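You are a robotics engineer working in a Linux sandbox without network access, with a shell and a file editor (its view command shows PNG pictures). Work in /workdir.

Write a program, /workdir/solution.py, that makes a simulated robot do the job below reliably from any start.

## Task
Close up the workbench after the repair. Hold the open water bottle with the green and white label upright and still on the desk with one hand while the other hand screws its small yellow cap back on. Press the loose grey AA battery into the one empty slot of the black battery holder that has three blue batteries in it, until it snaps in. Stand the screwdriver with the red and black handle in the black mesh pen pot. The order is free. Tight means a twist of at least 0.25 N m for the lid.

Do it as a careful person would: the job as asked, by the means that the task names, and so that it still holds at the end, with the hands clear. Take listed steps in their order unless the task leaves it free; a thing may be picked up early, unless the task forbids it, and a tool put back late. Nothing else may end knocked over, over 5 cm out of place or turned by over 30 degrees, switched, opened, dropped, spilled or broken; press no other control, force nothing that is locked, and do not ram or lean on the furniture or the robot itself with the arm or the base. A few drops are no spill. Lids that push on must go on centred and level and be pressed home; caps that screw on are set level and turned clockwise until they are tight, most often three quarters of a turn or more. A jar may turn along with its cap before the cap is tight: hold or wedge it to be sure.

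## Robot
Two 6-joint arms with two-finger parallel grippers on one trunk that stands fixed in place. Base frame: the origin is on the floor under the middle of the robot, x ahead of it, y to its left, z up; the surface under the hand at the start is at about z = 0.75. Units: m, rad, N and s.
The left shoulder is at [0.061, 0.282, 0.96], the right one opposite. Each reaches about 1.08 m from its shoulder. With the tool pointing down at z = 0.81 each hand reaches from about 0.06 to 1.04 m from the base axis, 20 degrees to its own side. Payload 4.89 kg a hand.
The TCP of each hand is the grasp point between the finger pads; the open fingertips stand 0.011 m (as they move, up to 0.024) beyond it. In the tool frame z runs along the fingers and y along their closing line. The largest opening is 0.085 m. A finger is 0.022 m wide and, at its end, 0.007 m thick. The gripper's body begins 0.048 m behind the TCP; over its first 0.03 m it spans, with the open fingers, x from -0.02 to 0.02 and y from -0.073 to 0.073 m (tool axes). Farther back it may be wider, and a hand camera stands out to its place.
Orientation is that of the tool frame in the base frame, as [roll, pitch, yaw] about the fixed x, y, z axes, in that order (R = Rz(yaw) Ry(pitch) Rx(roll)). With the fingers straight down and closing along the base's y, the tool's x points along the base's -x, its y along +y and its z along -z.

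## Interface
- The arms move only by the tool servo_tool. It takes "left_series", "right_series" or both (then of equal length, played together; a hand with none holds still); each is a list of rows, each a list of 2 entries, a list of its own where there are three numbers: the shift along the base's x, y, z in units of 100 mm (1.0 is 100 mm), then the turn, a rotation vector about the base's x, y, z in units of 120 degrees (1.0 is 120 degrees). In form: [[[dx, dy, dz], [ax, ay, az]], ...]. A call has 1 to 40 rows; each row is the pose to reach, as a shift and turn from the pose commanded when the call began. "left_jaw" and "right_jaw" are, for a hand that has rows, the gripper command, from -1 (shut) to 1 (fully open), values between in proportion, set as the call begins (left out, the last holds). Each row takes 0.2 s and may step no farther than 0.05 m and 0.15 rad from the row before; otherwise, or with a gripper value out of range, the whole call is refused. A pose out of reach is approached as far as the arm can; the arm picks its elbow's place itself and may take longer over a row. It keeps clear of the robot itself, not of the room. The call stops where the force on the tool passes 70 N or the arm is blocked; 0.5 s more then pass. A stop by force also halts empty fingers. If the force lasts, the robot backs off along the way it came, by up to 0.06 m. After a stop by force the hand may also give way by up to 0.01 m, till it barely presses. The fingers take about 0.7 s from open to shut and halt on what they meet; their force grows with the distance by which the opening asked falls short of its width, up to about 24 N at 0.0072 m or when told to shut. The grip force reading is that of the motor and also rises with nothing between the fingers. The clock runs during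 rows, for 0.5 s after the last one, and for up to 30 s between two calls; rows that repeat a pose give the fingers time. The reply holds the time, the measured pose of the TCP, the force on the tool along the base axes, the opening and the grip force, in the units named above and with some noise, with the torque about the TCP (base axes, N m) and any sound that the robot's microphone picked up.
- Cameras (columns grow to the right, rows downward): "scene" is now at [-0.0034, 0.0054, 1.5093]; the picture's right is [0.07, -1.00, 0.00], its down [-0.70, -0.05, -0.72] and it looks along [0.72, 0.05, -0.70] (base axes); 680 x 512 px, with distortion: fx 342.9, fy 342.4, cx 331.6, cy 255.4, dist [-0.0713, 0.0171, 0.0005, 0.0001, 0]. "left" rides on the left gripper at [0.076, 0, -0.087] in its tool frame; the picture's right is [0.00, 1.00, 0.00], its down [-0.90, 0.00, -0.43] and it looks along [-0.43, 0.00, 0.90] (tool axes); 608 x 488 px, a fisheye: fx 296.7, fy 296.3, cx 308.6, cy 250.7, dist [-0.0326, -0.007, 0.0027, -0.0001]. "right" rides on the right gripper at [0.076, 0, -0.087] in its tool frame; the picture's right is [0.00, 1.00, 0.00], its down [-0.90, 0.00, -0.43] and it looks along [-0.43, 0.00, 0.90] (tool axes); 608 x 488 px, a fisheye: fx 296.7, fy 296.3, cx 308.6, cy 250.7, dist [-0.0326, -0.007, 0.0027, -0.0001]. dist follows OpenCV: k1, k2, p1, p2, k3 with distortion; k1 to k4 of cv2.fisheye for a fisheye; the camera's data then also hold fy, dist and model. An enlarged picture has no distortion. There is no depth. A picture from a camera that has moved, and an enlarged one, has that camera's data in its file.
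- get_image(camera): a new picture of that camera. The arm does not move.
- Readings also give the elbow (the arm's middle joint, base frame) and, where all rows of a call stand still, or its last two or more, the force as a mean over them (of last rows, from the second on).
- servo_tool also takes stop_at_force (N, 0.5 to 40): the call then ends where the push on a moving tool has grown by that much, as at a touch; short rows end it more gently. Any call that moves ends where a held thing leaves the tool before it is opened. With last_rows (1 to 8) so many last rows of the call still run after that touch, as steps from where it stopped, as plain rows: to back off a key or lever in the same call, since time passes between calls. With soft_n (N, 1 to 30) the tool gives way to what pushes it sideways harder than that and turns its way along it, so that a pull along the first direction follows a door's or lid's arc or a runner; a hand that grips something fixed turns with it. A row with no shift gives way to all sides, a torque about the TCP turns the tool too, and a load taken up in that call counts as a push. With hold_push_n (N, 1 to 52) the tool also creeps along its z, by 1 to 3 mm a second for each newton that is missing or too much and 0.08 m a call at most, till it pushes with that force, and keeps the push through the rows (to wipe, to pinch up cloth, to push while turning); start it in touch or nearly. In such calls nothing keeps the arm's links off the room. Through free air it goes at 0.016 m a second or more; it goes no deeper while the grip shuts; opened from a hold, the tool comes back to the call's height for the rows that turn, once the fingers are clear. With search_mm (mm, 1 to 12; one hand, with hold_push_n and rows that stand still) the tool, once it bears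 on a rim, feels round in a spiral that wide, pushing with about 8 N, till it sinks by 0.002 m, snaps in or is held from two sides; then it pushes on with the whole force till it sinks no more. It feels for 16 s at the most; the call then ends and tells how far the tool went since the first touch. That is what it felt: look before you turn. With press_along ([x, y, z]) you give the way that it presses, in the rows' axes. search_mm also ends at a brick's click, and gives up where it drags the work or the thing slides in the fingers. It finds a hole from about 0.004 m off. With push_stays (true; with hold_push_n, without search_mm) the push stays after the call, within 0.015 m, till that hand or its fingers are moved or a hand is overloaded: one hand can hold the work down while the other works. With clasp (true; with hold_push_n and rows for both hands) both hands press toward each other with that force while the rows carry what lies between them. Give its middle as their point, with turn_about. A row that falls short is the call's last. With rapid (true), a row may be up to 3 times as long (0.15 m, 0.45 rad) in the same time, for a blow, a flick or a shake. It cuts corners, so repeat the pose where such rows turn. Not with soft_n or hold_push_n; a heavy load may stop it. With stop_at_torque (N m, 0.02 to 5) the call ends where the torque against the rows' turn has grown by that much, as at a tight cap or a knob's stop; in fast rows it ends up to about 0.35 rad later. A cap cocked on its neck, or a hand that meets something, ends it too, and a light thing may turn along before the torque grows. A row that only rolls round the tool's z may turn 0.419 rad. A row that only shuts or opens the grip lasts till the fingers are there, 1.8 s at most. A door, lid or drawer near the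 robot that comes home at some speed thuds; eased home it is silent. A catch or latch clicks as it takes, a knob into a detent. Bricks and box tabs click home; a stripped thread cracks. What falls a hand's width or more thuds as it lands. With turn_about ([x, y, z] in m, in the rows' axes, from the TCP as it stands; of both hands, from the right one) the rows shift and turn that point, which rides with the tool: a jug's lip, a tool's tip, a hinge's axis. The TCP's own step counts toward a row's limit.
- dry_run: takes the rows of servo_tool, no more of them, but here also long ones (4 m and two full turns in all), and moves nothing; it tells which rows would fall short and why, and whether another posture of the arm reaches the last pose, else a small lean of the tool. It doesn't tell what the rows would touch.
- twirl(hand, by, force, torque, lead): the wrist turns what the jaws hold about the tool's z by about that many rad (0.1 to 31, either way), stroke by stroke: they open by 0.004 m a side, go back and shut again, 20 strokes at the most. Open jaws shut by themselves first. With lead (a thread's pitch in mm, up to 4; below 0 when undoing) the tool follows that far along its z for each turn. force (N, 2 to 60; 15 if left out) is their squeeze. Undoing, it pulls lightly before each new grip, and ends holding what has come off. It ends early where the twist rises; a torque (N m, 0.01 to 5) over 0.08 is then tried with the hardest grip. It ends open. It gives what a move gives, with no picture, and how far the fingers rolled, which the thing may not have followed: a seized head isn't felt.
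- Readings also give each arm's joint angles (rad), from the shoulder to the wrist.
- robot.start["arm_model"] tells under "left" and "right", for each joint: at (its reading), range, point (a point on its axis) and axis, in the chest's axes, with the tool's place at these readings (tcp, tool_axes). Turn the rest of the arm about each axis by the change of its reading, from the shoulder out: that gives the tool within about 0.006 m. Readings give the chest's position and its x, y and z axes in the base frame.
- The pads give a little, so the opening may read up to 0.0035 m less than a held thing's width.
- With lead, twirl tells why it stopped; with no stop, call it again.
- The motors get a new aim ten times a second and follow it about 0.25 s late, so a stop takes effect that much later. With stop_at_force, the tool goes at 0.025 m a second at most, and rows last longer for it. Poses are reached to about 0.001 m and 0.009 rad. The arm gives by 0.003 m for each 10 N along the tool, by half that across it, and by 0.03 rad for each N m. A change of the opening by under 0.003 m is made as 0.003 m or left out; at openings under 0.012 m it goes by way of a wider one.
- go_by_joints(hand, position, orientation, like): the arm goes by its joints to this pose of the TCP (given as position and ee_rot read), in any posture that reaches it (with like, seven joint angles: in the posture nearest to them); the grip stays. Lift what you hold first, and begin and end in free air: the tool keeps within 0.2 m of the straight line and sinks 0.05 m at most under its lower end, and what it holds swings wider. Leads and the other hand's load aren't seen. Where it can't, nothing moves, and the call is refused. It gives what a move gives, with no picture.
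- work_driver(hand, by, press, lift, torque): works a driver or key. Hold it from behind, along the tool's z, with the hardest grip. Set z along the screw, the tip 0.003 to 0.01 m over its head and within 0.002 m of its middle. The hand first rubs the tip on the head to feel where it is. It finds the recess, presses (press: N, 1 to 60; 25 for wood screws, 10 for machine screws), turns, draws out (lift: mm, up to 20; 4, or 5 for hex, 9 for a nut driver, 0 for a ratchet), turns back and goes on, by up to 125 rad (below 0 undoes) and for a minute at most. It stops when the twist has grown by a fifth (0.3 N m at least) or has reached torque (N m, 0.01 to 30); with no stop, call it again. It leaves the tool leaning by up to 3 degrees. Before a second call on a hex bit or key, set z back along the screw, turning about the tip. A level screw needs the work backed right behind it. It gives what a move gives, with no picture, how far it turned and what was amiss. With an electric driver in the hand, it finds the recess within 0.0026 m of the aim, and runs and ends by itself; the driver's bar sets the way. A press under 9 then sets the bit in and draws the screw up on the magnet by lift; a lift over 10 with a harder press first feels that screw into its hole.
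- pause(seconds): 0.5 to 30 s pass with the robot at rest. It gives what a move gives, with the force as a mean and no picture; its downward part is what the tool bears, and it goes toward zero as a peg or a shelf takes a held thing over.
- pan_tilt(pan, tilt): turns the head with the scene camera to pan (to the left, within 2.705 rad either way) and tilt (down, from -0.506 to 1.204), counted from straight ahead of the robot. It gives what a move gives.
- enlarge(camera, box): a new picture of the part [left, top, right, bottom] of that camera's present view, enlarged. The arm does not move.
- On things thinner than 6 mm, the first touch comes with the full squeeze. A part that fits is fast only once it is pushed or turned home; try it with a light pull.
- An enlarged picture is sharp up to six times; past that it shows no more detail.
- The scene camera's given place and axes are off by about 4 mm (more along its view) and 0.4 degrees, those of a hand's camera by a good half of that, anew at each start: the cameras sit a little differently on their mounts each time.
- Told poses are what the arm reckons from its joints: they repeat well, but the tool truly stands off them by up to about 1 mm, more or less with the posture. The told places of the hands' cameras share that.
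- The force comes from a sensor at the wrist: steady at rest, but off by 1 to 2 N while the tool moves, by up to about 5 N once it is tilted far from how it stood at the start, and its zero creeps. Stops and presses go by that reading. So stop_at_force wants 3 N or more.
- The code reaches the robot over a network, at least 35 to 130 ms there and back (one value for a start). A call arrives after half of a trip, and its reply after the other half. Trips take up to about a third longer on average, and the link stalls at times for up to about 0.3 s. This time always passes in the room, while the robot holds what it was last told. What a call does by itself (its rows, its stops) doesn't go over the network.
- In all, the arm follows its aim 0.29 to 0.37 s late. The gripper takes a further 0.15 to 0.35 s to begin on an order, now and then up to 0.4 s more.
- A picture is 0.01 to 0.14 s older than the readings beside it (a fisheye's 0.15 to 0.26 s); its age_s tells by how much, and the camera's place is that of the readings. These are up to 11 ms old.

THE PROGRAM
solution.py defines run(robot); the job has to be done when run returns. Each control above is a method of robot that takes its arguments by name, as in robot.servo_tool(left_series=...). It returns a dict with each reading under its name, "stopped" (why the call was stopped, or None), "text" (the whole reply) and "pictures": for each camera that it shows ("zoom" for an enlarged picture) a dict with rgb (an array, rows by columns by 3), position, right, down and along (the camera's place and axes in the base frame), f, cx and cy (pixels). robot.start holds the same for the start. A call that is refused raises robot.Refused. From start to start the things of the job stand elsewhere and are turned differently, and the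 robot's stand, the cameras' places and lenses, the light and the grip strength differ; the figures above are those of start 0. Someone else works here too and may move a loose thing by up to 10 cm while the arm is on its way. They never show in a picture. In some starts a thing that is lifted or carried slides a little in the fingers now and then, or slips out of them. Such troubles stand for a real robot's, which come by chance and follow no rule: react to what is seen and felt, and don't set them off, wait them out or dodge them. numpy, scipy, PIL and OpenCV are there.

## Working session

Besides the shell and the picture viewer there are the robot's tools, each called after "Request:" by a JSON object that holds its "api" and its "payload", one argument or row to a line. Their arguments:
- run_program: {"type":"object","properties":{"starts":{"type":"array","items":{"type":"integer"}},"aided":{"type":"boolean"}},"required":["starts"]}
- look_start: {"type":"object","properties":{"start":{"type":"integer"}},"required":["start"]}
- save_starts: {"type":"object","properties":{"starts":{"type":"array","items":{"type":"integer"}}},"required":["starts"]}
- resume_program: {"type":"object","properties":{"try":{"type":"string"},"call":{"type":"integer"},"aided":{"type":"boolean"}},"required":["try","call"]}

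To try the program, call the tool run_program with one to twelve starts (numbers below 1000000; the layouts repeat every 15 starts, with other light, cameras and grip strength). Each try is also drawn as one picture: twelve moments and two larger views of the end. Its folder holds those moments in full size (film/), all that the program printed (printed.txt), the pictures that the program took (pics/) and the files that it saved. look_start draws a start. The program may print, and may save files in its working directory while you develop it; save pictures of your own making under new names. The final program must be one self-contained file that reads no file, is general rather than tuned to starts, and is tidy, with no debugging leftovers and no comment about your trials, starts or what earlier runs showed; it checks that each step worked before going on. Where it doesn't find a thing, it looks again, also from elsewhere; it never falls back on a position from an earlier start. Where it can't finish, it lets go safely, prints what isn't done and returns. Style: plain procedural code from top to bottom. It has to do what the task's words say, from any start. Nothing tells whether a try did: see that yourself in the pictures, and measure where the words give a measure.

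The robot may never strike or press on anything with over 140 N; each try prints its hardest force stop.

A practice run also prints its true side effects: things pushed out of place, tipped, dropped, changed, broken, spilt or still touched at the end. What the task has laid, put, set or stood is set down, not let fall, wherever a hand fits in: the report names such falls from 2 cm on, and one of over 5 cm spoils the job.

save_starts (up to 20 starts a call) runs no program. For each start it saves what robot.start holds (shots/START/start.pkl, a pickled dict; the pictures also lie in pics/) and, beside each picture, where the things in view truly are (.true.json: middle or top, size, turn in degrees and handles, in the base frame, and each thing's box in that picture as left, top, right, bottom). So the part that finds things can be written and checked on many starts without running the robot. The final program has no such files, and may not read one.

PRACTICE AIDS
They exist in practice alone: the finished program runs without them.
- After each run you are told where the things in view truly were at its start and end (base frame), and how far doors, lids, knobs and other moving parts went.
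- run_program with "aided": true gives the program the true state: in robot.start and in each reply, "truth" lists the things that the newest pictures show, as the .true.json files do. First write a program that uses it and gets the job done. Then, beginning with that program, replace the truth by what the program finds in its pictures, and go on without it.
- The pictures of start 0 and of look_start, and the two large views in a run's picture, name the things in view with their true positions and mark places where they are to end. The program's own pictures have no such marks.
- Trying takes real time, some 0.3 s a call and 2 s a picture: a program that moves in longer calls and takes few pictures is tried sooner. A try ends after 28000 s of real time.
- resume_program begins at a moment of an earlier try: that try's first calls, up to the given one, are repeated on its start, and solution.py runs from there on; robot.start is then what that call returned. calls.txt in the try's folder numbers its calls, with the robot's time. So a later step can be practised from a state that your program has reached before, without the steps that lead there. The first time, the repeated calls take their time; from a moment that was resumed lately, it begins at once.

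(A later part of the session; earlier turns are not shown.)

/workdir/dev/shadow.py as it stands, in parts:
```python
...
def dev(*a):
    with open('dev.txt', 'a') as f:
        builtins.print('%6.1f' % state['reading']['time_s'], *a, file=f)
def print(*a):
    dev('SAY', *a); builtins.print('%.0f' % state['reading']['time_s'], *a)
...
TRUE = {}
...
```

Request:
{"api": "run_program", "payload": {
  "starts": [72,80,81,83,85,86,87,88,89,90,91,92],
  "aided": true
}}

```text
start 72: the program ran to its end; ended at 432 s after 186 calls; force stops 0; side effects: none; picture: runs/026_start72/film.png
truly, at the start (base frame, m): water bottle middle [0.615, -0.047, 0.856], turned -159.0 degrees; cross-head screwdriver middle [0.425, -0.315, 0.759], turned -76.0 degrees; pen pot middle [0.612, -0.175, 0.799], turned -97.0 degrees; AA battery middle [0.57, 0.23, 0.757], turned -90.0 degrees; adapter cord middle [0.655, 0.234, 0.752]; jumper wire middle [0.715, 0.491, 0.83]; jumper wire middle [0.707, 0.507, 0.833]; near flywheel middle [0.726, 0.574, 0.9], turned to -0.0 degrees (shut 0.0, open 360.0); barrel plug middle [0.682, 0.44, 0.758], turned -178.0 degrees; hot glue stick middle [0.768, 0.311, 0.763], turned -16.0 degrees; jumper wire middle [0.746, 0.389, 0.762]; hot glue stick middle [0.771, 0.323, 0.763], turned -16.0 degrees; hot glue stick middle [0.774, 0.335, 0.763], turned -16.0 degrees; target box middle [0.783, -0.12, 0.851], turned -90.0 degrees; test button middle [0.716, -0.335, 0.771], slid to -0.0 (shut 0.0, open 0.002); lid middle [0.51, -0.01, 0.756], turned -90.0 degrees
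truly, at the end (base frame, m): water bottle middle [0.614, -0.047, 0.856], turned -155.0 degrees; cross-head screwdriver middle [0.614, -0.172, 0.815], turned 80.0 degrees; pen pot middle [0.612, -0.175, 0.799], turned -97.0 degrees; near flywheel middle [0.726, 0.574, 0.9], turned to -0.0 degrees (shut 0.0, open 360.0); jumper wire middle [0.707, 0.507, 0.833]; jumper wire middle [0.715, 0.491, 0.83]; launcher turret middle [0.778, 0.683, 0.974], turned to 0.0 degrees (shut 0.0, open 30.0)
truly, parts that move: near flywheel turns from 0 (shut) to 360 (open) degrees: -0 at the start, -0 to -0 on the way, -0 at the end; test button slides from 0 (shut) to 2 (open) mm: -0 at the start, -0 to -0 on the way, -0 at the end; launcher turret turns from 0 (shut) to 30 (open) degrees: 0 at the start, 0 to 0 on the way, 0 at the end; tester needle turns from 0 (shut) to 84 (open) degrees: 0 at the start, 0 to 0 on the way, 0 at the end; far flywheel turns from 0 (shut) to 360 (open) degrees: -0 at the start, -0 to -0 on the way, -0 at the end; tape measure hook slides from 0 (shut) to 58 (open) mm: -0 at the start, -0 to -0 on the way, -0 at the end

start 80: the program ran to its end; ended at 461 s after 190 calls; force stops 0; side effects: none; picture: runs/026_start80/film.png
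truly, at the start (base frame, m): water bottle middle [0.443, 0.039, 0.856], turned 134.0 degrees; spare holder's second slot middle [0.772, 0.322, 0.76], turned 122.0 degrees; cross-head screwdriver middle [0.268, -0.232, 0.759], turned 82.0 degrees; pen pot middle [0.344, -0.528, 0.799], turned 32.0 degrees; target box middle [0.633, -0.17, 0.851], turned -90.0 degrees; test button middle [0.566, -0.385, 0.771], slid to -0.0 (shut 0.0, open 0.002); battery tester middle [0.575, -0.385, 0.767], turned -90.0 degrees; adapter cord middle [0.505, 0.184, 0.752]; hot glue stick middle [0.618, 0.261, 0.763], turned -16.0 degrees; hot glue stick middle [0.621, 0.273, 0.763], turned -16.0 degrees; AA battery middle [0.42, 0.18, 0.757], turned -90.0 degrees; hot glue stick middle [0.624, 0.285, 0.763], turned -16.0 degrees; jumper wire middle [0.565, 0.441, 0.83]; opened glue stick pack middle [0.625, 0.299, 0.76], turned -106.0 degrees; jumper wire middle [0.557, 0.457, 0.833]; glue gun middle [0.675, 0.095, 0.771], turned -78.0 degrees
truly, at the end (base frame, m): water bottle middle [0.443, 0.039, 0.856], turned 135.0 degrees; spare holder's second slot middle [0.772, 0.322, 0.76], turned 122.0 degrees; cross-head screwdriver middle [0.341, -0.524, 0.815], turned 95.0 degrees; pen pot middle [0.344, -0.528, 0.799], turned 32.0 degrees; near flywheel middle [0.576, 0.524, 0.9], turned to -0.0 degrees (shut 0.0, open 360.0); launcher turret middle [0.628, 0.633, 0.974], turned to 0.0 degrees (shut 0.0, open 30.0); jumper wire middle [0.557, 0.457, 0.833]; jumper wire middle [0.565, 0.441, 0.83]; far flywheel middle [0.681, 0.524, 0.902], turned to -0.0 degrees (shut 0.0, open 360.0); jumper wire middle [0.579, 0.498, 0.81]; jumper wire middle [0.542, 0.45, 0.776]; jumper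 wire middle [0.534, 0.451, 0.763]; usb plug middle [0.553, 0.441, 0.767], turned -90.0 degrees; jumper wire middle [0.536, 0.481, 0.758]; test button middle [0.566, -0.385, 0.771], slid to -0.0 (shut 0.0, open 0.002); jumper wire middle [0.529, 0.565, 0.766]
truly, parts that move: test button slides from 0 (shut) to 2 (open) mm: -0 at the start, -0 to -0 on the way, -0 at the end; near flywheel turns from 0 (shut) to 360 (open) degrees: -0 at the start, -0 to -0 on the way, -0 at the end; launcher turret turns from 0 (shut) to 30 (open) degrees: 0 at the start, 0 to 0 on the way, 0 at the end; far flywheel turns from 0 (shut) to 360 (open) degrees: -0 at the start, -0 to -0 on the way, -0 at the end; tape measure hook slides from 0 (shut) to 58 (open) mm: -0 at the start, -0 to -0 on the way, -0 at the end; tape measure lock slides from 0 (shut) to 8 (open) mm: 0 at the start, 0 to 0 on the way, 0 at the end

start 81: the program ran to its end; ended at 456 s after 193 calls; force stops 0; side effects: none; picture: runs/026_start81/film.png
truly, at the start (base frame, m): water bottle middle [0.353, 0.085, 0.856], turned 97.0 degrees; spare holder's second slot middle [0.772, 0.322, 0.76], turned 122.0 degrees; cross-head screwdriver middle [0.421, -0.171, 0.759], turned -171.0 degrees; pen pot middle [0.375, -0.273, 0.799], turned 139.0 degrees; near flywheel middle [0.576, 0.524, 0.9], turned to -0.0 degrees (shut 0.0, open 360.0); target box middle [0.633, -0.17, 0.851], turned -90.0 degrees; jumper wire middle [0.565, 0.441, 0.83]; jumper wire middle [0.557, 0.457, 0.833]; far flywheel middle [0.681, 0.524, 0.902], turned to -0.0 degrees (shut 0.0, open 360.0); launcher turret middle [0.628, 0.633, 0.974], turned to 0.0 degrees (shut 0.0, open 30.0); jumper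 wire middle [0.579, 0.498, 0.81]
truly, at the end (base frame, m): water bottle middle [0.353, 0.085, 0.856], turned 97.0 degrees; spare holder's second slot middle [0.772, 0.322, 0.76], turned 122.0 degrees; cross-head screwdriver middle [0.38, -0.27, 0.816], turned -17.0 degrees; pen pot middle [0.375, -0.273, 0.799], turned 139.0 degrees; near flywheel middle [0.576, 0.524, 0.9], turned to -0.0 degrees (shut 0.0, open 360.0); launcher turret middle [0.628, 0.633, 0.974], turned to 0.0 degrees (shut 0.0, open 30.0); jumper wire middle [0.557, 0.457, 0.833]; jumper wire middle [0.565, 0.441, 0.83]; far flywheel middle [0.681, 0.524, 0.902], turned to -0.0 degrees (shut 0.0, open 360.0); jumper wire middle [0.579, 0.498, 0.81]; jumper wire middle [0.542, 0.45, 0.776]; jumper wire middle [0.534, 0.451, 0.763]; usb plug middle [0.553, 0.441, 0.767], turned -90.0 degrees; jumper wire middle [0.536, 0.481, 0.758]; test button middle [0.566, -0.385, 0.771], slid to -0.0 (shut 0.0, open 0.002); rechargeable AA battery middle [0.56, -0.48, 0.761], turned 0.0 degrees
truly, parts that move: near flywheel turns from 0 (shut) to 360 (open) degrees: -0 at the start, -0 to -0 on the way, -0 at the end; far flywheel turns from 0 (shut) to 360 (open) degrees: -0 at the start, -0 to -0 on the way, -0 at the end; launcher turret turns from 0 (shut) to 30 (open) degrees: 0 at the start, 0 to 0 on the way, 0 at the end; test button slides from 0 (shut) to 2 (open) mm: -0 at the start, -0 to -0 on the way, -0 at the end; tester needle turns from 0 (shut) to 84 (open) degrees: 0 at the start, 0 to 0 on the way, 0 at the end; tape measure hook slides from 0 (shut) to 58 (open) mm: -0 at the start, -0 to -0 on the way, -0 at the end; tape measure lock slides from 0 (shut) to 8 (open) mm: 0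 at the start, 0 to 0 on the way, 0 at the end

start 83: the program ran to its end; ended at 465 s after 200 calls; force stops 0; side effects: none; picture: runs/026_start83/film.png
truly, at the start (base frame, m): water bottle middle [0.476, -0.056, 0.856], turned 179.0 degrees; spare holder's second slot middle [0.772, 0.323, 0.76], turned 122.0 degrees; cross-head screwdriver middle [0.277, -0.225, 0.759], turned 120.0 degrees; pen pot middle [0.285, -0.492, 0.799], turned -74.0 degrees; test button middle [0.566, -0.385, 0.771], slid to -0.0 (shut 0.0, open 0.002); battery tester middle [0.575, -0.385, 0.767], turned -90.0 degrees; battery charger middle [0.72, -0.385, 0.766], turned -90.0 degrees; rechargeable AA battery middle [0.56, -0.48, 0.761], turned 0.0 degrees; target box middle [0.633, -0.17, 0.851], turned -90.0 degrees; dead battery tub middle [0.66, -0.53, 0.77], turned -90.0 degrees; rechargeable AA battery middle [0.56, -0.5, 0.761], turned 0.0 degrees; motor driver board middle [0.88, -0.669, 0.993], turned -154.0 degrees; AA battery middle [0.56, -0.52, 0.761], turned 0.0 degrees; top left parts cabinet drawer middle [0.91, -0.664, 0.998], slid to 0.0 (shut 0.0, open 0.125); AA battery middle [0.56, -0.54, 0.761], turned 0.0 degrees; battery tray middle [0.56, -0.53, 0.76], turned -90.0 degrees
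truly, at the end (base frame, m): water bottle middle [0.476, -0.056, 0.856], turned -179.0 degrees; spare holder's second slot middle [0.772, 0.322, 0.76], turned 122.0 degrees; cross-head screwdriver middle [0.286, -0.488, 0.816], turned 54.0 degrees; pen pot middle [0.285, -0.492, 0.799], turned -74.0 degrees; near flywheel middle [0.575, 0.524, 0.9], turned to -0.0 degrees (shut 0.0, open 360.0); launcher turret middle [0.628, 0.633, 0.974], turned to 0.0 degrees (shut 0.0, open 30.0); jumper wire middle [0.557, 0.457, 0.833]; jumper wire middle [0.565, 0.441, 0.83]; far flywheel middle [0.68, 0.525, 0.902], turned to -0.0 degrees (shut 0.0, open 360.0); jumper wire middle [0.579, 0.498, 0.81]; jumper wire middle [0.542, 0.45, 0.776]; jumper wire middle [0.534, 0.451, 0.763]; usb plug middle [0.553, 0.441, 0.767], turned -90.0 degrees; jumper wire middle [0.536, 0.481, 0.758]; test button middle [0.566, -0.385, 0.771], slid to -0.0 (shut 0.0, open 0.002); rechargeable AA battery middle [0.56, -0.48, 0.761], turned 0.0 degrees
truly, parts that move: test button slides from 0 (shut) to 2 (open) mm: -0 at the start, -0 to -0 on the way, -0 at the end; top left parts cabinet drawer slides from 0 (shut) to 125 (open) mm: 0 at the start, 0 to 0 on the way, 0 at the end; near flywheel turns from 0 (shut) to 360 (open) degrees: -0 at the start, -0 to -0 on the way, -0 at the end; launcher turret turns from 0 (shut) to 30 (open) degrees: 0 at the start, 0 to 0 on the way, 0 at the end; far flywheel turns from 0 (shut) to 360 (open) degrees: -0 at the start, -0 to -0 on the way, -0 at the end; tester needle turns from 0 (shut) to 84 (open) degrees: 0 at the start, 0 to 0 on the way, 0 at the end; tape measure hook slides from 0 (shut) to 58 (open) mm: -0 at the start, -0 to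 -0 on the way, -0 at the end; tape measure lock slides from 0 (shut) to 8 (open) mm: 0 at the start, 0 to 0 on the way, 0 at the end

start 85: the program ran to its end; ended at 430 s after 181 calls; force stops 0; side effects: none; picture: runs/026_start85/film.png
truly, at the start (base frame, m): water bottle middle [0.456, 0.016, 0.856], turned -28.0 degrees; cross-head screwdriver middle [0.497, -0.344, 0.759], turned -119.0 degrees; pen pot middle [0.504, -0.142, 0.799], turned 4.0 degrees; target box middle [0.683, -0.17, 0.851], turned -90.0 degrees; test button middle [0.616, -0.385, 0.771], slid to -0.0 (shut 0.0, open 0.002); battery tester middle [0.625, -0.385, 0.767], turned -90.0 degrees; rechargeable AA battery middle [0.61, -0.48, 0.761], turned 0.0 degrees; 9 volt adapter middle [0.622, -0.005, 0.776], turned -90.0 degrees; battery charger middle [0.77, -0.385, 0.766], turned -90.0 degrees; lid middle [0.41, -0.06, 0.756], turned -90.0 degrees; rechargeable AA battery middle [0.61, -0.5, 0.761], turned 0.0 degrees; AA battery middle [0.61, -0.52, 0.761], turned 0.0 degrees; AA battery middle [0.47, 0.18, 0.757], turned -90.0 degrees; battery tray middle [0.61, -0.53, 0.76], turned -90.0 degrees
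truly, at the end (base frame, m): water bottle middle [0.456, 0.016, 0.856], turned -29.0 degrees; cross-head screwdriver middle [0.508, -0.14, 0.816], turned 44.0 degrees; pen pot middle [0.504, -0.142, 0.799], turned 4.0 degrees; near flywheel middle [0.626, 0.524, 0.9], turned to -0.0 degrees (shut 0.0, open 360.0); launcher turret middle [0.678, 0.633, 0.974], turned to 0.0 degrees (shut 0.0, open 30.0); jumper wire middle [0.607, 0.457, 0.833]; jumper wire middle [0.615, 0.441, 0.83]; far flywheel middle [0.731, 0.524, 0.902], turned to -0.0 degrees (shut 0.0, open 360.0); jumper wire middle [0.629, 0.498, 0.81]; jumper wire middle [0.592, 0.45, 0.776]; jumper wire middle [0.584, 0.451, 0.763]; usb plug middle [0.603, 0.441, 0.767], turned -90.0 degrees; jumper wire middle [0.586, 0.481, 0.758]; jumper wire middle [0.579, 0.565, 0.766]; barrel plug middle [0.582, 0.39, 0.758], turned -178.0 degrees; test button middle [0.616, -0.385, 0.771], slid to -0.0 (shut 0.0, open 0.002)
truly, parts that move: test button slides from 0 (shut) to 2 (open) mm: -0 at the start, -0 to -0 on the way, -0 at the end; near flywheel turns from 0 (shut) to 360 (open) degrees: -0 at the start, -0 to -0 on the way, -0 at the end; launcher turret turns from 0 (shut) to 30 (open) degrees: 0 at the start, 0 to 0 on the way, 0 at the end; far flywheel turns from 0 (shut) to 360 (open) degrees: -0 at the start, -0 to -0 on the way, -0 at the end; tester needle turns from 0 (shut) to 84 (open) degrees: 0 at the start, 0 to 0 on the way, 0 at the end; tape measure lock slides from 0 (shut) to 8 (open) mm: 0 at the start, 0 to 0 on the way, 0 at the end; tape measure hook slides from 0 (shut) to 58 (open) mm: -0 at the start, -0 to -0 on the way, -0 at the end

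start 86: the program ran to its end; ended at 436 s after 179 calls; force stops 0; side effects: none; picture: runs/026_start86/film.png
truly, at the start (base frame, m): water bottle middle [0.441, -0.094, 0.856], turned 85.0 degrees; cross-head screwdriver middle [0.433, -0.322, 0.759], turned -45.0 degrees; pen pot middle [0.59, -0.309, 0.799], turned -33.0 degrees; target box middle [0.783, -0.12, 0.851], turned -90.0 degrees; lid middle [0.51, -0.01, 0.756], turned -90.0 degrees; test button middle [0.716, -0.335, 0.771], slid to -0.0 (shut 0.0, open 0.002); battery tester middle [0.725, -0.335, 0.767], turned -90.0 degrees
truly, at the end (base frame, m): water bottle middle [0.441, -0.094, 0.856], turned 85.0 degrees; cross-head screwdriver middle [0.592, -0.305, 0.815], turned 83.0 degrees; pen pot middle [0.59, -0.309, 0.799], turned -33.0 degrees; near flywheel middle [0.726, 0.574, 0.9], turned to -0.0 degrees (shut 0.0, open 360.0); lid middle [0.441, -0.094, 0.96], turned 33.0 degrees; jumper wire middle [0.707, 0.507, 0.833]; jumper wire middle [0.715, 0.491, 0.83]; launcher turret middle [0.778, 0.683, 0.974], turned to 0.0 degrees (shut 0.0, open 30.0)
truly, parts that move: test button slides from 0 (shut) to 2 (open) mm: -0 at the start, -0 to -0 on the way, -0 at the end; near flywheel turns from 0 (shut) to 360 (open) degrees: -0 at the start, -0 to -0 on the way, -0 at the end; launcher turret turns from 0 (shut) to 30 (open) degrees: 0 at the start, 0 to 0 on the way, 0 at the end; tester needle turns from 0 (shut) to 84 (open) degrees: 0 at the start, 0 to 0 on the way, 0 at the end; far flywheel turns from 0 (shut) to 360 (open) degrees: -0 at the start, -0 to -0 on the way, -0 at the end; tape measure hook slides from 0 (shut) to 58 (open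) mm: -0 at the start, -0 to -0 on the way, -0 at the end

start 87: the program ran to its end; ended at 433 s after 181 calls; force stops 0; side effects: none; picture: runs/026_start87/film.png
truly, at the start (base frame, m): water bottle middle [0.615, -0.047, 0.856], turned -159.0 degrees; cross-head screwdriver middle [0.425, -0.315, 0.759], turned -76.0 degrees; pen pot middle [0.612, -0.175, 0.799], turned -97.0 degrees; AA battery middle [0.57, 0.23, 0.757], turned -90.0 degrees; adapter cord middle [0.655, 0.234, 0.752]; test button middle [0.716, -0.335, 0.771], slid to -0.0 (shut 0.0, open 0.002)
truly, at the end (base frame, m): water bottle middle [0.616, -0.048, 0.856], turned -159.0 degrees; cross-head screwdriver middle [0.611, -0.179, 0.816], turned -94.0 degrees; pen pot middle [0.612, -0.175, 0.799], turned -97.0 degrees; near flywheel middle [0.726, 0.574, 0.9], turned to -0.0 degrees (shut 0.0, open 360.0); jumper wire middle [0.707, 0.507, 0.833]; jumper wire middle [0.715, 0.491, 0.83]; launcher turret middle [0.778, 0.683, 0.974], turned to 0.0 degrees (shut 0.0, open 30.0)
truly, parts that move: test button slides from 0 (shut) to 2 (open) mm: -0 at the start, -0 to -0 on the way, -0 at the end; near flywheel turns from 0 (shut) to 360 (open) degrees: -0 at the start, -0 to -0 on the way, -0 at the end; launcher turret turns from 0 (shut) to 30 (open) degrees: 0 at the start, 0 to 0 on the way, 0 at the end; tester needle turns from 0 (shut) to 84 (open) degrees: 0 at the start, 0 to 0 on the way, 0 at the end; far flywheel turns from 0 (shut) to 360 (open) degrees: -0 at the start, -0 to -0 on the way, -0 at the end; tape measure hook slides from 0 (shut) to 58 (open) mm: -0 at the start, -0 to -0 on the way, -0 at the end

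start 88: the program ran to its end; ended at 527 s after 226 calls; force stops 0; side effects: none; picture: runs/026_start88/film.png
truly, at the start (base frame, m): water bottle middle [0.395, 0.084, 0.856], turned -179.0 degrees; spare holder's second slot middle [0.722, 0.322, 0.76], turned 122.0 degrees; cross-head screwdriver middle [0.232, -0.238, 0.759], turned 61.0 degrees; pen pot middle [0.317, -0.442, 0.799], turned -137.0 degrees; target box middle [0.583, -0.17, 0.851], turned -90.0 degrees; hot glue stick middle [0.568, 0.261, 0.763], turned -16.0 degrees; hot glue stick middle [0.571, 0.273, 0.763], turned -16.0 degrees; hot glue stick middle [0.574, 0.285, 0.763], turned -16.0 degrees; glue gun middle [0.625, 0.095, 0.771], turned -78.0 degrees; jumper wire middle [0.515, 0.441, 0.83]; adapter cord middle [0.455, 0.184, 0.752]; test button middle [0.516, -0.385, 0.771], slid to -0.0 (shut 0.0, open 0.002); opened glue stick pack middle [0.575, 0.299, 0.76], turned -106.0 degrees; near flywheel middle [0.526, 0.524, 0.9], turned to -0.0 degrees (shut 0.0, open 360.0); jumper wire middle [0.507, 0.457, 0.833]; jumper wire middle [0.546, 0.339, 0.762]
truly, at the end (base frame, m): water bottle middle [0.393, 0.083, 0.856], turned 177.0 degrees; spare holder's second slot middle [0.721, 0.323, 0.76], turned 122.0 degrees; cross-head screwdriver middle [0.316, -0.438, 0.816], turned 98.0 degrees; pen pot middle [0.317, -0.442, 0.799], turned -137.0 degrees; near flywheel middle [0.526, 0.524, 0.9], turned to -0.0 degrees (shut 0.0, open 360.0); launcher turret middle [0.578, 0.633, 0.974], turned to 0.0 degrees (shut 0.0, open 30.0); far flywheel middle [0.631, 0.524, 0.902], turned to -0.0 degrees (shut 0.0, open 360.0); jumper wire middle [0.507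, 0.457, 0.833]; jumper wire middle [0.515, 0.441, 0.83]; jumper wire middle [0.529, 0.498, 0.81]; jumper wire middle [0.492, 0.45, 0.776]; usb plug middle [0.503, 0.441, 0.767], turned -90.0 degrees; jumper wire middle [0.484, 0.451, 0.763]; test button middle [0.516, -0.385, 0.771], slid to -0.0 (shut 0.0, open 0.002); jumper wire middle [0.486, 0.481, 0.758]; rechargeable AA battery middle [0.51, -0.48, 0.761], turned 0.0 degrees
truly, parts that move: test button slides from 0 (shut) to 2 (open) mm: -0 at the start, -0 to -0 on the way, -0 at the end; near flywheel turns from 0 (shut) to 360 (open) degrees: -0 at the start, -0 to -0 on the way, -0 at the end; launcher turret turns from 0 (shut) to 30 (open) degrees: 0 at the start, 0 to 0 on the way, 0 at the end; far flywheel turns from 0 (shut) to 360 (open) degrees: -0 at the start, -0 to -0 on the way, -0 at the end; tester needle turns from 0 (shut) to 84 (open) degrees: 0 at the start, 0 to 0 on the way, 0 at the end; tape measure hook slides from 0 (shut) to 58 (open) mm: -0 at the start, -0 to -0 on the way, -0 at the end; tape measure lock slides from 0 (shut) to 8 (open) mm: 0 at the start, 0 to 0 on the way, 0 at the end
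116 Could not yet cap the bottle: the right hand was stopped: stopped in row 5 (right hand): the held thing left the tool; the commanded pose is now the measured one.

start 89: the program ran to its end; ended at 424 s after 185 calls; force stops 0; side effects: none; picture: runs/026_start89/film.png
truly, at the start (base frame, m): water bottle middle [0.596, 0.082, 0.856], turned -32.0 degrees; cross-head screwdriver middle [0.444, -0.341, 0.759], turned 67.0 degrees; pen pot middle [0.595, -0.306, 0.799], turned -52.0 degrees
truly, at the end (base frame, m): water bottle middle [0.596, 0.081, 0.856], turned -33.0 degrees; cross-head screwdriver middle [0.6, -0.306, 0.816], turned -42.0 degrees; pen pot middle [0.595, -0.306, 0.799], turned -52.0 degrees; near flywheel middle [0.726, 0.574, 0.9], turned to -0.0 degrees (shut 0.0, open 360.0); jumper wire middle [0.707, 0.507, 0.833]; jumper wire middle [0.715, 0.491, 0.83]; launcher turret middle [0.778, 0.683, 0.974], turned to 0.0 degrees (shut 0.0, open 30.0)
truly, parts that move: near flywheel turns from 0 (shut) to 360 (open) degrees: -0 at the start, -0 to -0 on the way, -0 at the end; launcher turret turns from 0 (shut) to 30 (open) degrees: 0 at the start, 0 to 0 on the way, 0 at the end; test button slides from 0 (shut) to 2 (open) mm: -0 at the start, -0 to -0 on the way, -0 at the end; tester needle turns from 0 (shut) to 84 (open) degrees: 0 at the start, 0 to 0 on the way, 0 at the end; far flywheel turns from 0 (shut) to 360 (open) degrees: -0 at the start, -0 to -0 on the way, -0 at the end; tape measure hook slides from 0 (shut) to 58 (open) mm: -0 at the start, -0 to -0 on the way, -0 at the end

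start 90: the program ran to its end; ended at 430 s after 187 calls; force stops 0; side effects: none; picture: runs/026_start90/film.png
truly, at the start (base frame, m): water bottle middle [0.572, 0.132, 0.856], turned -77.0 degrees; cross-head screwdriver middle [0.52, -0.352, 0.759], turned 107.0 degrees; pen pot middle [0.589, -0.075, 0.799], turned -18.0 degrees; target box middle [0.783, -0.12, 0.851], turned -90.0 degrees; lid middle [0.51, -0.01, 0.756], turned -90.0 degrees
truly, at the end (base frame, m): water bottle middle [0.573, 0.132, 0.856], turned -76.0 degrees; cross-head screwdriver middle [0.592, -0.072, 0.816], turned 37.0 degrees; pen pot middle [0.589, -0.075, 0.799], turned -18.0 degrees; near flywheel middle [0.725, 0.574, 0.9], turned to -0.0 degrees (shut 0.0, open 360.0); lid middle [0.573, 0.132, 0.96], turned 72.0 degrees; jumper wire middle [0.707, 0.507, 0.833]; jumper wire middle [0.715, 0.491, 0.83]; launcher turret middle [0.778, 0.683, 0.974], turned to 0.0 degrees (shut 0.0, open 30.0)
truly, parts that move: near flywheel turns from 0 (shut) to 360 (open) degrees: -0 at the start, -0 to -0 on the way, -0 at the end; launcher turret turns from 0 (shut) to 30 (open) degrees: 0 at the start, 0 to 0 on the way, 0 at the end; test button slides from 0 (shut) to 2 (open) mm: -0 at the start, -0 to -0 on the way, -0 at the end; tester needle turns from 0 (shut) to 84 (open) degrees: 0 at the start, 0 to 0 on the way, 0 at the end; far flywheel turns from 0 (shut) to 360 (open) degrees: -0 at the start, -0 to -0 on the way, -0 at the end; tape measure lock slides from 0 (shut) to 8 (open) mm: 0 at the start, 0 to 0 on the way, 0 at the end; tape measure hook slides from 0 (shut) to 58 (open) mm: -0 at the start, -0 to -0 on the way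, -0 at the end

start 91: the program ran to its end; ended at 441 s after 191 calls; force stops 0; side effects: none; picture: runs/026_start91/film.png
truly, at the start (base frame, m): water bottle middle [0.483, -0.114, 0.856], turned -25.0 degrees; spare holder's second slot middle [0.822, 0.273, 0.76], turned 122.0 degrees; cross-head screwdriver middle [0.39, -0.416, 0.759], turned 85.0 degrees; pen pot middle [0.493, -0.257, 0.799], turned 94.0 degrees; adapter cord middle [0.555, 0.134, 0.752]; AA battery middle [0.47, 0.13, 0.757], turned -90.0 degrees; jumper wire middle [0.615, 0.391, 0.83]; hot glue stick middle [0.668, 0.212, 0.763], turned -16.0 degrees; hot glue stick middle [0.671, 0.223, 0.763], turned -16.0 degrees; jumper wire middle [0.607, 0.407, 0.833]; hot glue stick middle [0.674, 0.235, 0.763], turned -16.0 degrees; near flywheel middle [0.625, 0.474, 0.9], turned to -0.0 degrees (shut 0.0, open 360.0); target box middle [0.683, -0.22, 0.851], turned -90.0 degrees; opened glue stick pack middle [0.675, 0.249, 0.76], turned -106.0 degrees; jumper wire middle [0.646, 0.29, 0.762]; jumper wire middle [0.602, 0.308, 0.755]
truly, at the end (base frame, m): water bottle middle [0.483, -0.114, 0.856], turned -25.0 degrees; spare holder's second slot middle [0.821, 0.273, 0.76], turned 122.0 degrees; cross-head screwdriver middle [0.494, -0.253, 0.815], turned 88.0 degrees; pen pot middle [0.493, -0.257, 0.799], turned 94.0 degrees; near flywheel middle [0.625, 0.474, 0.9], turned to -0.0 degrees (shut 0.0, open 360.0); launcher turret middle [0.678, 0.583, 0.974], turned to 0.0 degrees (shut 0.0, open 30.0); jumper wire middle [0.607, 0.407, 0.833]; jumper wire middle [0.615, 0.391, 0.83]; far flywheel middle [0.73, 0.475, 0.902], turned to -0.0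 degrees (shut 0.0, open 360.0); jumper wire middle [0.629, 0.448, 0.81]; lid middle [0.483, -0.114, 0.96], turned 32.0 degrees; jumper wire middle [0.592, 0.4, 0.776]; jumper wire middle [0.579, 0.515, 0.766]; jumper wire middle [0.584, 0.401, 0.763]; jumper wire middle [0.523, 0.527, 0.746]; jumper wire middle [0.586, 0.431, 0.758]
truly, parts that move: near flywheel turns from 0 (shut) to 360 (open) degrees: -0 at the start, -0 to -0 on the way, -0 at the end; launcher turret turns from 0 (shut) to 30 (open) degrees: 0 at the start, 0 to 0 on the way, 0 at the end; far flywheel turns from 0 (shut) to 360 (open) degrees: -0 at the start, -0 to -0 on the way, -0 at the end; test button slides from 0 (shut) to 2 (open) mm: -0 at the start, -0 to -0 on the way, -0 at the end; tester needle turns from 0 (shut) to 84 (open) degrees: 0 at the start, 0 to 0 on the way, 0 at the end; tape measure hook slides from 0 (shut) to 58 (open) mm: -0 at the start, -0 to -0 on the way, -0 at the end; tape measure lock slides from 0 (shut) to 8 (open) mm: 0 at the start, 0 to 0 on the way, 0 at the end

start 92: the program ran to its end; ended at 567 s after 253 calls; force stops 0; side effects: none; picture: runs/026_start92/film.png
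truly, at the start (base frame, m): water bottle middle [0.578, -0.053, 0.856], turned -10.0 degrees; cross-head screwdriver middle [0.487, -0.337, 0.759], turned -113.0 degrees; pen pot middle [0.608, -0.229, 0.799], turned 9.0 degrees; AA battery middle [0.57, 0.23, 0.757], turned -90.0 degrees; adapter cord middle [0.655, 0.234, 0.752]; jumper wire middle [0.715, 0.491, 0.83]; jumper wire middle [0.707, 0.507, 0.833]; near flywheel middle [0.726, 0.574, 0.9], turned to -0.0 degrees (shut 0.0, open 360.0)
truly, at the end (base frame, m): water bottle middle [0.578, -0.053, 0.856], turned -11.0 degrees; spare holder's second slot middle [0.922, 0.372, 0.76], turned 122.0 degrees; cross-head screwdriver middle [0.61, -0.225, 0.816], turned 77.0 degrees; pen pot middle [0.608, -0.229, 0.799], turned 9.0 degrees; near flywheel middle [0.726, 0.574, 0.9], turned to -0.0 degrees (shut 0.0, open 360.0); jumper wire middle [0.707, 0.507, 0.833]; jumper wire middle [0.715, 0.491, 0.83]; launcher turret middle [0.778, 0.683, 0.974], turned to 0.0 degrees (shut 0.0, open 30.0)
truly, parts that move: near flywheel turns from 0 (shut) to 360 (open) degrees: -0 at the start, -0 to -0 on the way, -0 at the end; launcher turret turns from 0 (shut) to 30 (open) degrees: 0 at the start, 0 to 0 on the way, 0 at the end; test button slides from 0 (shut) to 2 (open) mm: -0 at the start, -0 to -0 on the way, -0 at the end; tester needle turns from 0 (shut) to 84 (open) degrees: 0 at the start, 0 to 0 on the way, 0 at the end; far flywheel turns from 0 (shut) to 360 (open) degrees: -0 at the start, -0 to -0 on the way, -0 at the end; tape measure hook slides from 0 (shut) to 58 (open) mm: -0 at the start, -0 to -0 on the way, -0 at the end
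284 Could not yet fit the battery: the left hand was stopped: stopped in row 6 (left hand): the held thing left the tool; the commanded pose is now the measured one.
444 Could not yet fit the battery: the left hand was stopped: stopped in row 5 (left hand): the held thing left the tool; the commanded pose is now the measured one.
```

```bash
cd /workdir; cat > dev/verdict.py <<'EOF'
import sys, re, glob
for run in sys.argv[1:]:
    t = open(run + '/dev.txt').read()
    tops = [float(x) for x in re.findall(r'touch_top ([\d.]+)', t)]
    cap = [x for x in tops if x > 100]; cell = [x for x in tops if x < 100]
    tq = re.findall(r'tighten \((\w+), array\(\[[^,]*,[^,]*, *([-\d.]+)', t)
    notes = sorted(set(re.findall(r"'(heard: [^']*|the [^']*leant[^']*)'", t)))
    moves = [(m[0], m[1]) for m in re.findall(r'^ *([\d.]+) TRUE MOVE (\w+) \[[^,]*, [^,]*, (0\.75\d|0\.799|0\.856)\]', t, re.M)]
    says = [s[-60:] if 'held thing' not in s else 'slip ' + s.split()[3] for s in re.findall(r'SAY (.*)', t)]
    print(run[5:], cap, tq, cell, re.findall(r'press_home ([\d.]+)', t), notes, 'MOVED' * bool(moves), moves or '', says or '')
EOF
python dev/verdict.py runs/025_* runs/026_*; python dev/verdict.py runs/01[5-9]_* runs/02[014]_* 2>/dev/null | grep -E "MOVED|leant" | cut -c1-260
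```

```text
025_start70 [219.5, 216.9] [('True', '0.39')] [23.9] ['10.8'] ['heard: snap']   
025_start71 [219.5, 216.6] [('True', '0.36')] [24.0] ['10.2'] ['heard: snap']   
025_start72 [219.6, 217.1] [('True', '0.33')] [24.3] ['11.5'] ['heard: snap', 'the right forearm leant on something, up to 71 N'] MOVED [('499.8', 'pot')] ['not yet stand the screwdriver in the pot: the pot has moved.', 'stand the screwdriver in the pot: the right arm was blocked.']
025_start73 [220.2, 217.0] [('True', '0.37')] [24.0] ['11.5'] ['heard: snap']   
025_start74 [219.0, 216.0] [('True', '0.36')] [23.2] ['8.7'] ['heard: snap']   
025_start75 [219.6, 216.7] [('True', '0.36')] [23.7] ['9.0'] ['heard: snap']   
025_start76 [219.4, 216.4] [('True', '0.35')] [25.3] ['11.0'] ['heard: snap']   
025_start77 [218.8, 216.1] [('True', '0.35')] [23.7] ['9.4'] ['heard: snap']   
025_start78 [219.8, 216.7] [('True', '0.34')] [24.5] ['11.8'] ['heard: snap']   
025_start79 [218.7, 216.1] [('True', '0.33')] [23.8] ['11.5'] ['heard: snap']   
025_start82 [219.6, 216.7] [('True', '0.33')] [23.5] ['11.3'] ['heard: snap']   
025_start84 [219.7, 216.7] [('True', '0.31')] [24.0] ['11.6'] ['heard: snap']   
026_start72 [219.9, 216.8] [('True', '0.35')] [24.1] ['10.3'] ['heard: snap']   
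026_start80 [220.3, 217.1] [('True', '0.36')] [24.7] ['11.8'] ['heard: snap']   
026_start81 [219.4, 216.7] [('True', '0.33')] [23.8] ['10.8'] ['heard: snap']   
026_start83 [219.5, 216.5] [('True', '0.37')] [24.5] ['12.3'] ['heard: snap']   
026_start85 [219.2, 216.4] [('True', '0.36')] [23.5] ['10.2'] ['heard: snap']   
026_start86 [219.2, 216.4] [('True', '0.33')] [23.6] ['8.9'] ['heard: snap']   
026_start87 [219.3, 216.5] [('True', '0.38')] [23.8] ['9.7'] ['heard: snap']   
026_start88 [218.6, 215.7] [('True', '0.39')] [24.2] ['12.2'] ['heard: snap']   ['slip cap']
026_start89 [219.6, 216.6] [('True', '0.38')] [23.4] ['9.4'] ['heard: snap']   
026_start90 [219.9, 217.1] [('True', '0.36')] [23.6] ['9.4'] ['heard: snap']   
026_start91 [219.5, 216.1] [('True', '0.36')] [24.8] ['11.5'] ['heard: snap']   
026_start92 [219.2, 216.4] [('True', '0.34')] [24.2] ['9.8'] ['heard: snap']   ['slip fit', 'slip fit']
```

```bash
cd /workdir && cat build.sh && ./build.sh final && wc -l solution.py && ls runs | tail -20
```

```text
#!/bin/sh
cd /workdir
cat dev/p1_base.py dev/p2_cam.py dev/p3_see.py dev/p3_track.py dev/p3_look.py dev/p4_jobs.py > dev/core.py
if [ "$1" = final ]; then cp dev/core.py solution.py; else cat dev/core.py dev/shadow.py $2 > solution.py; fi
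python -m py_compile solution.py && wc -l solution.py
1493 solution.py
1493 solution.py
025_start74
025_start75
025_start76
025_start77
025_start78
025_start79
025_start82
025_start84
026_start72
026_start80
026_start81
026_start83
026_start85
026_start86
026_start87
026_start88
026_start89
026_start90
026_start91
026_start92
```

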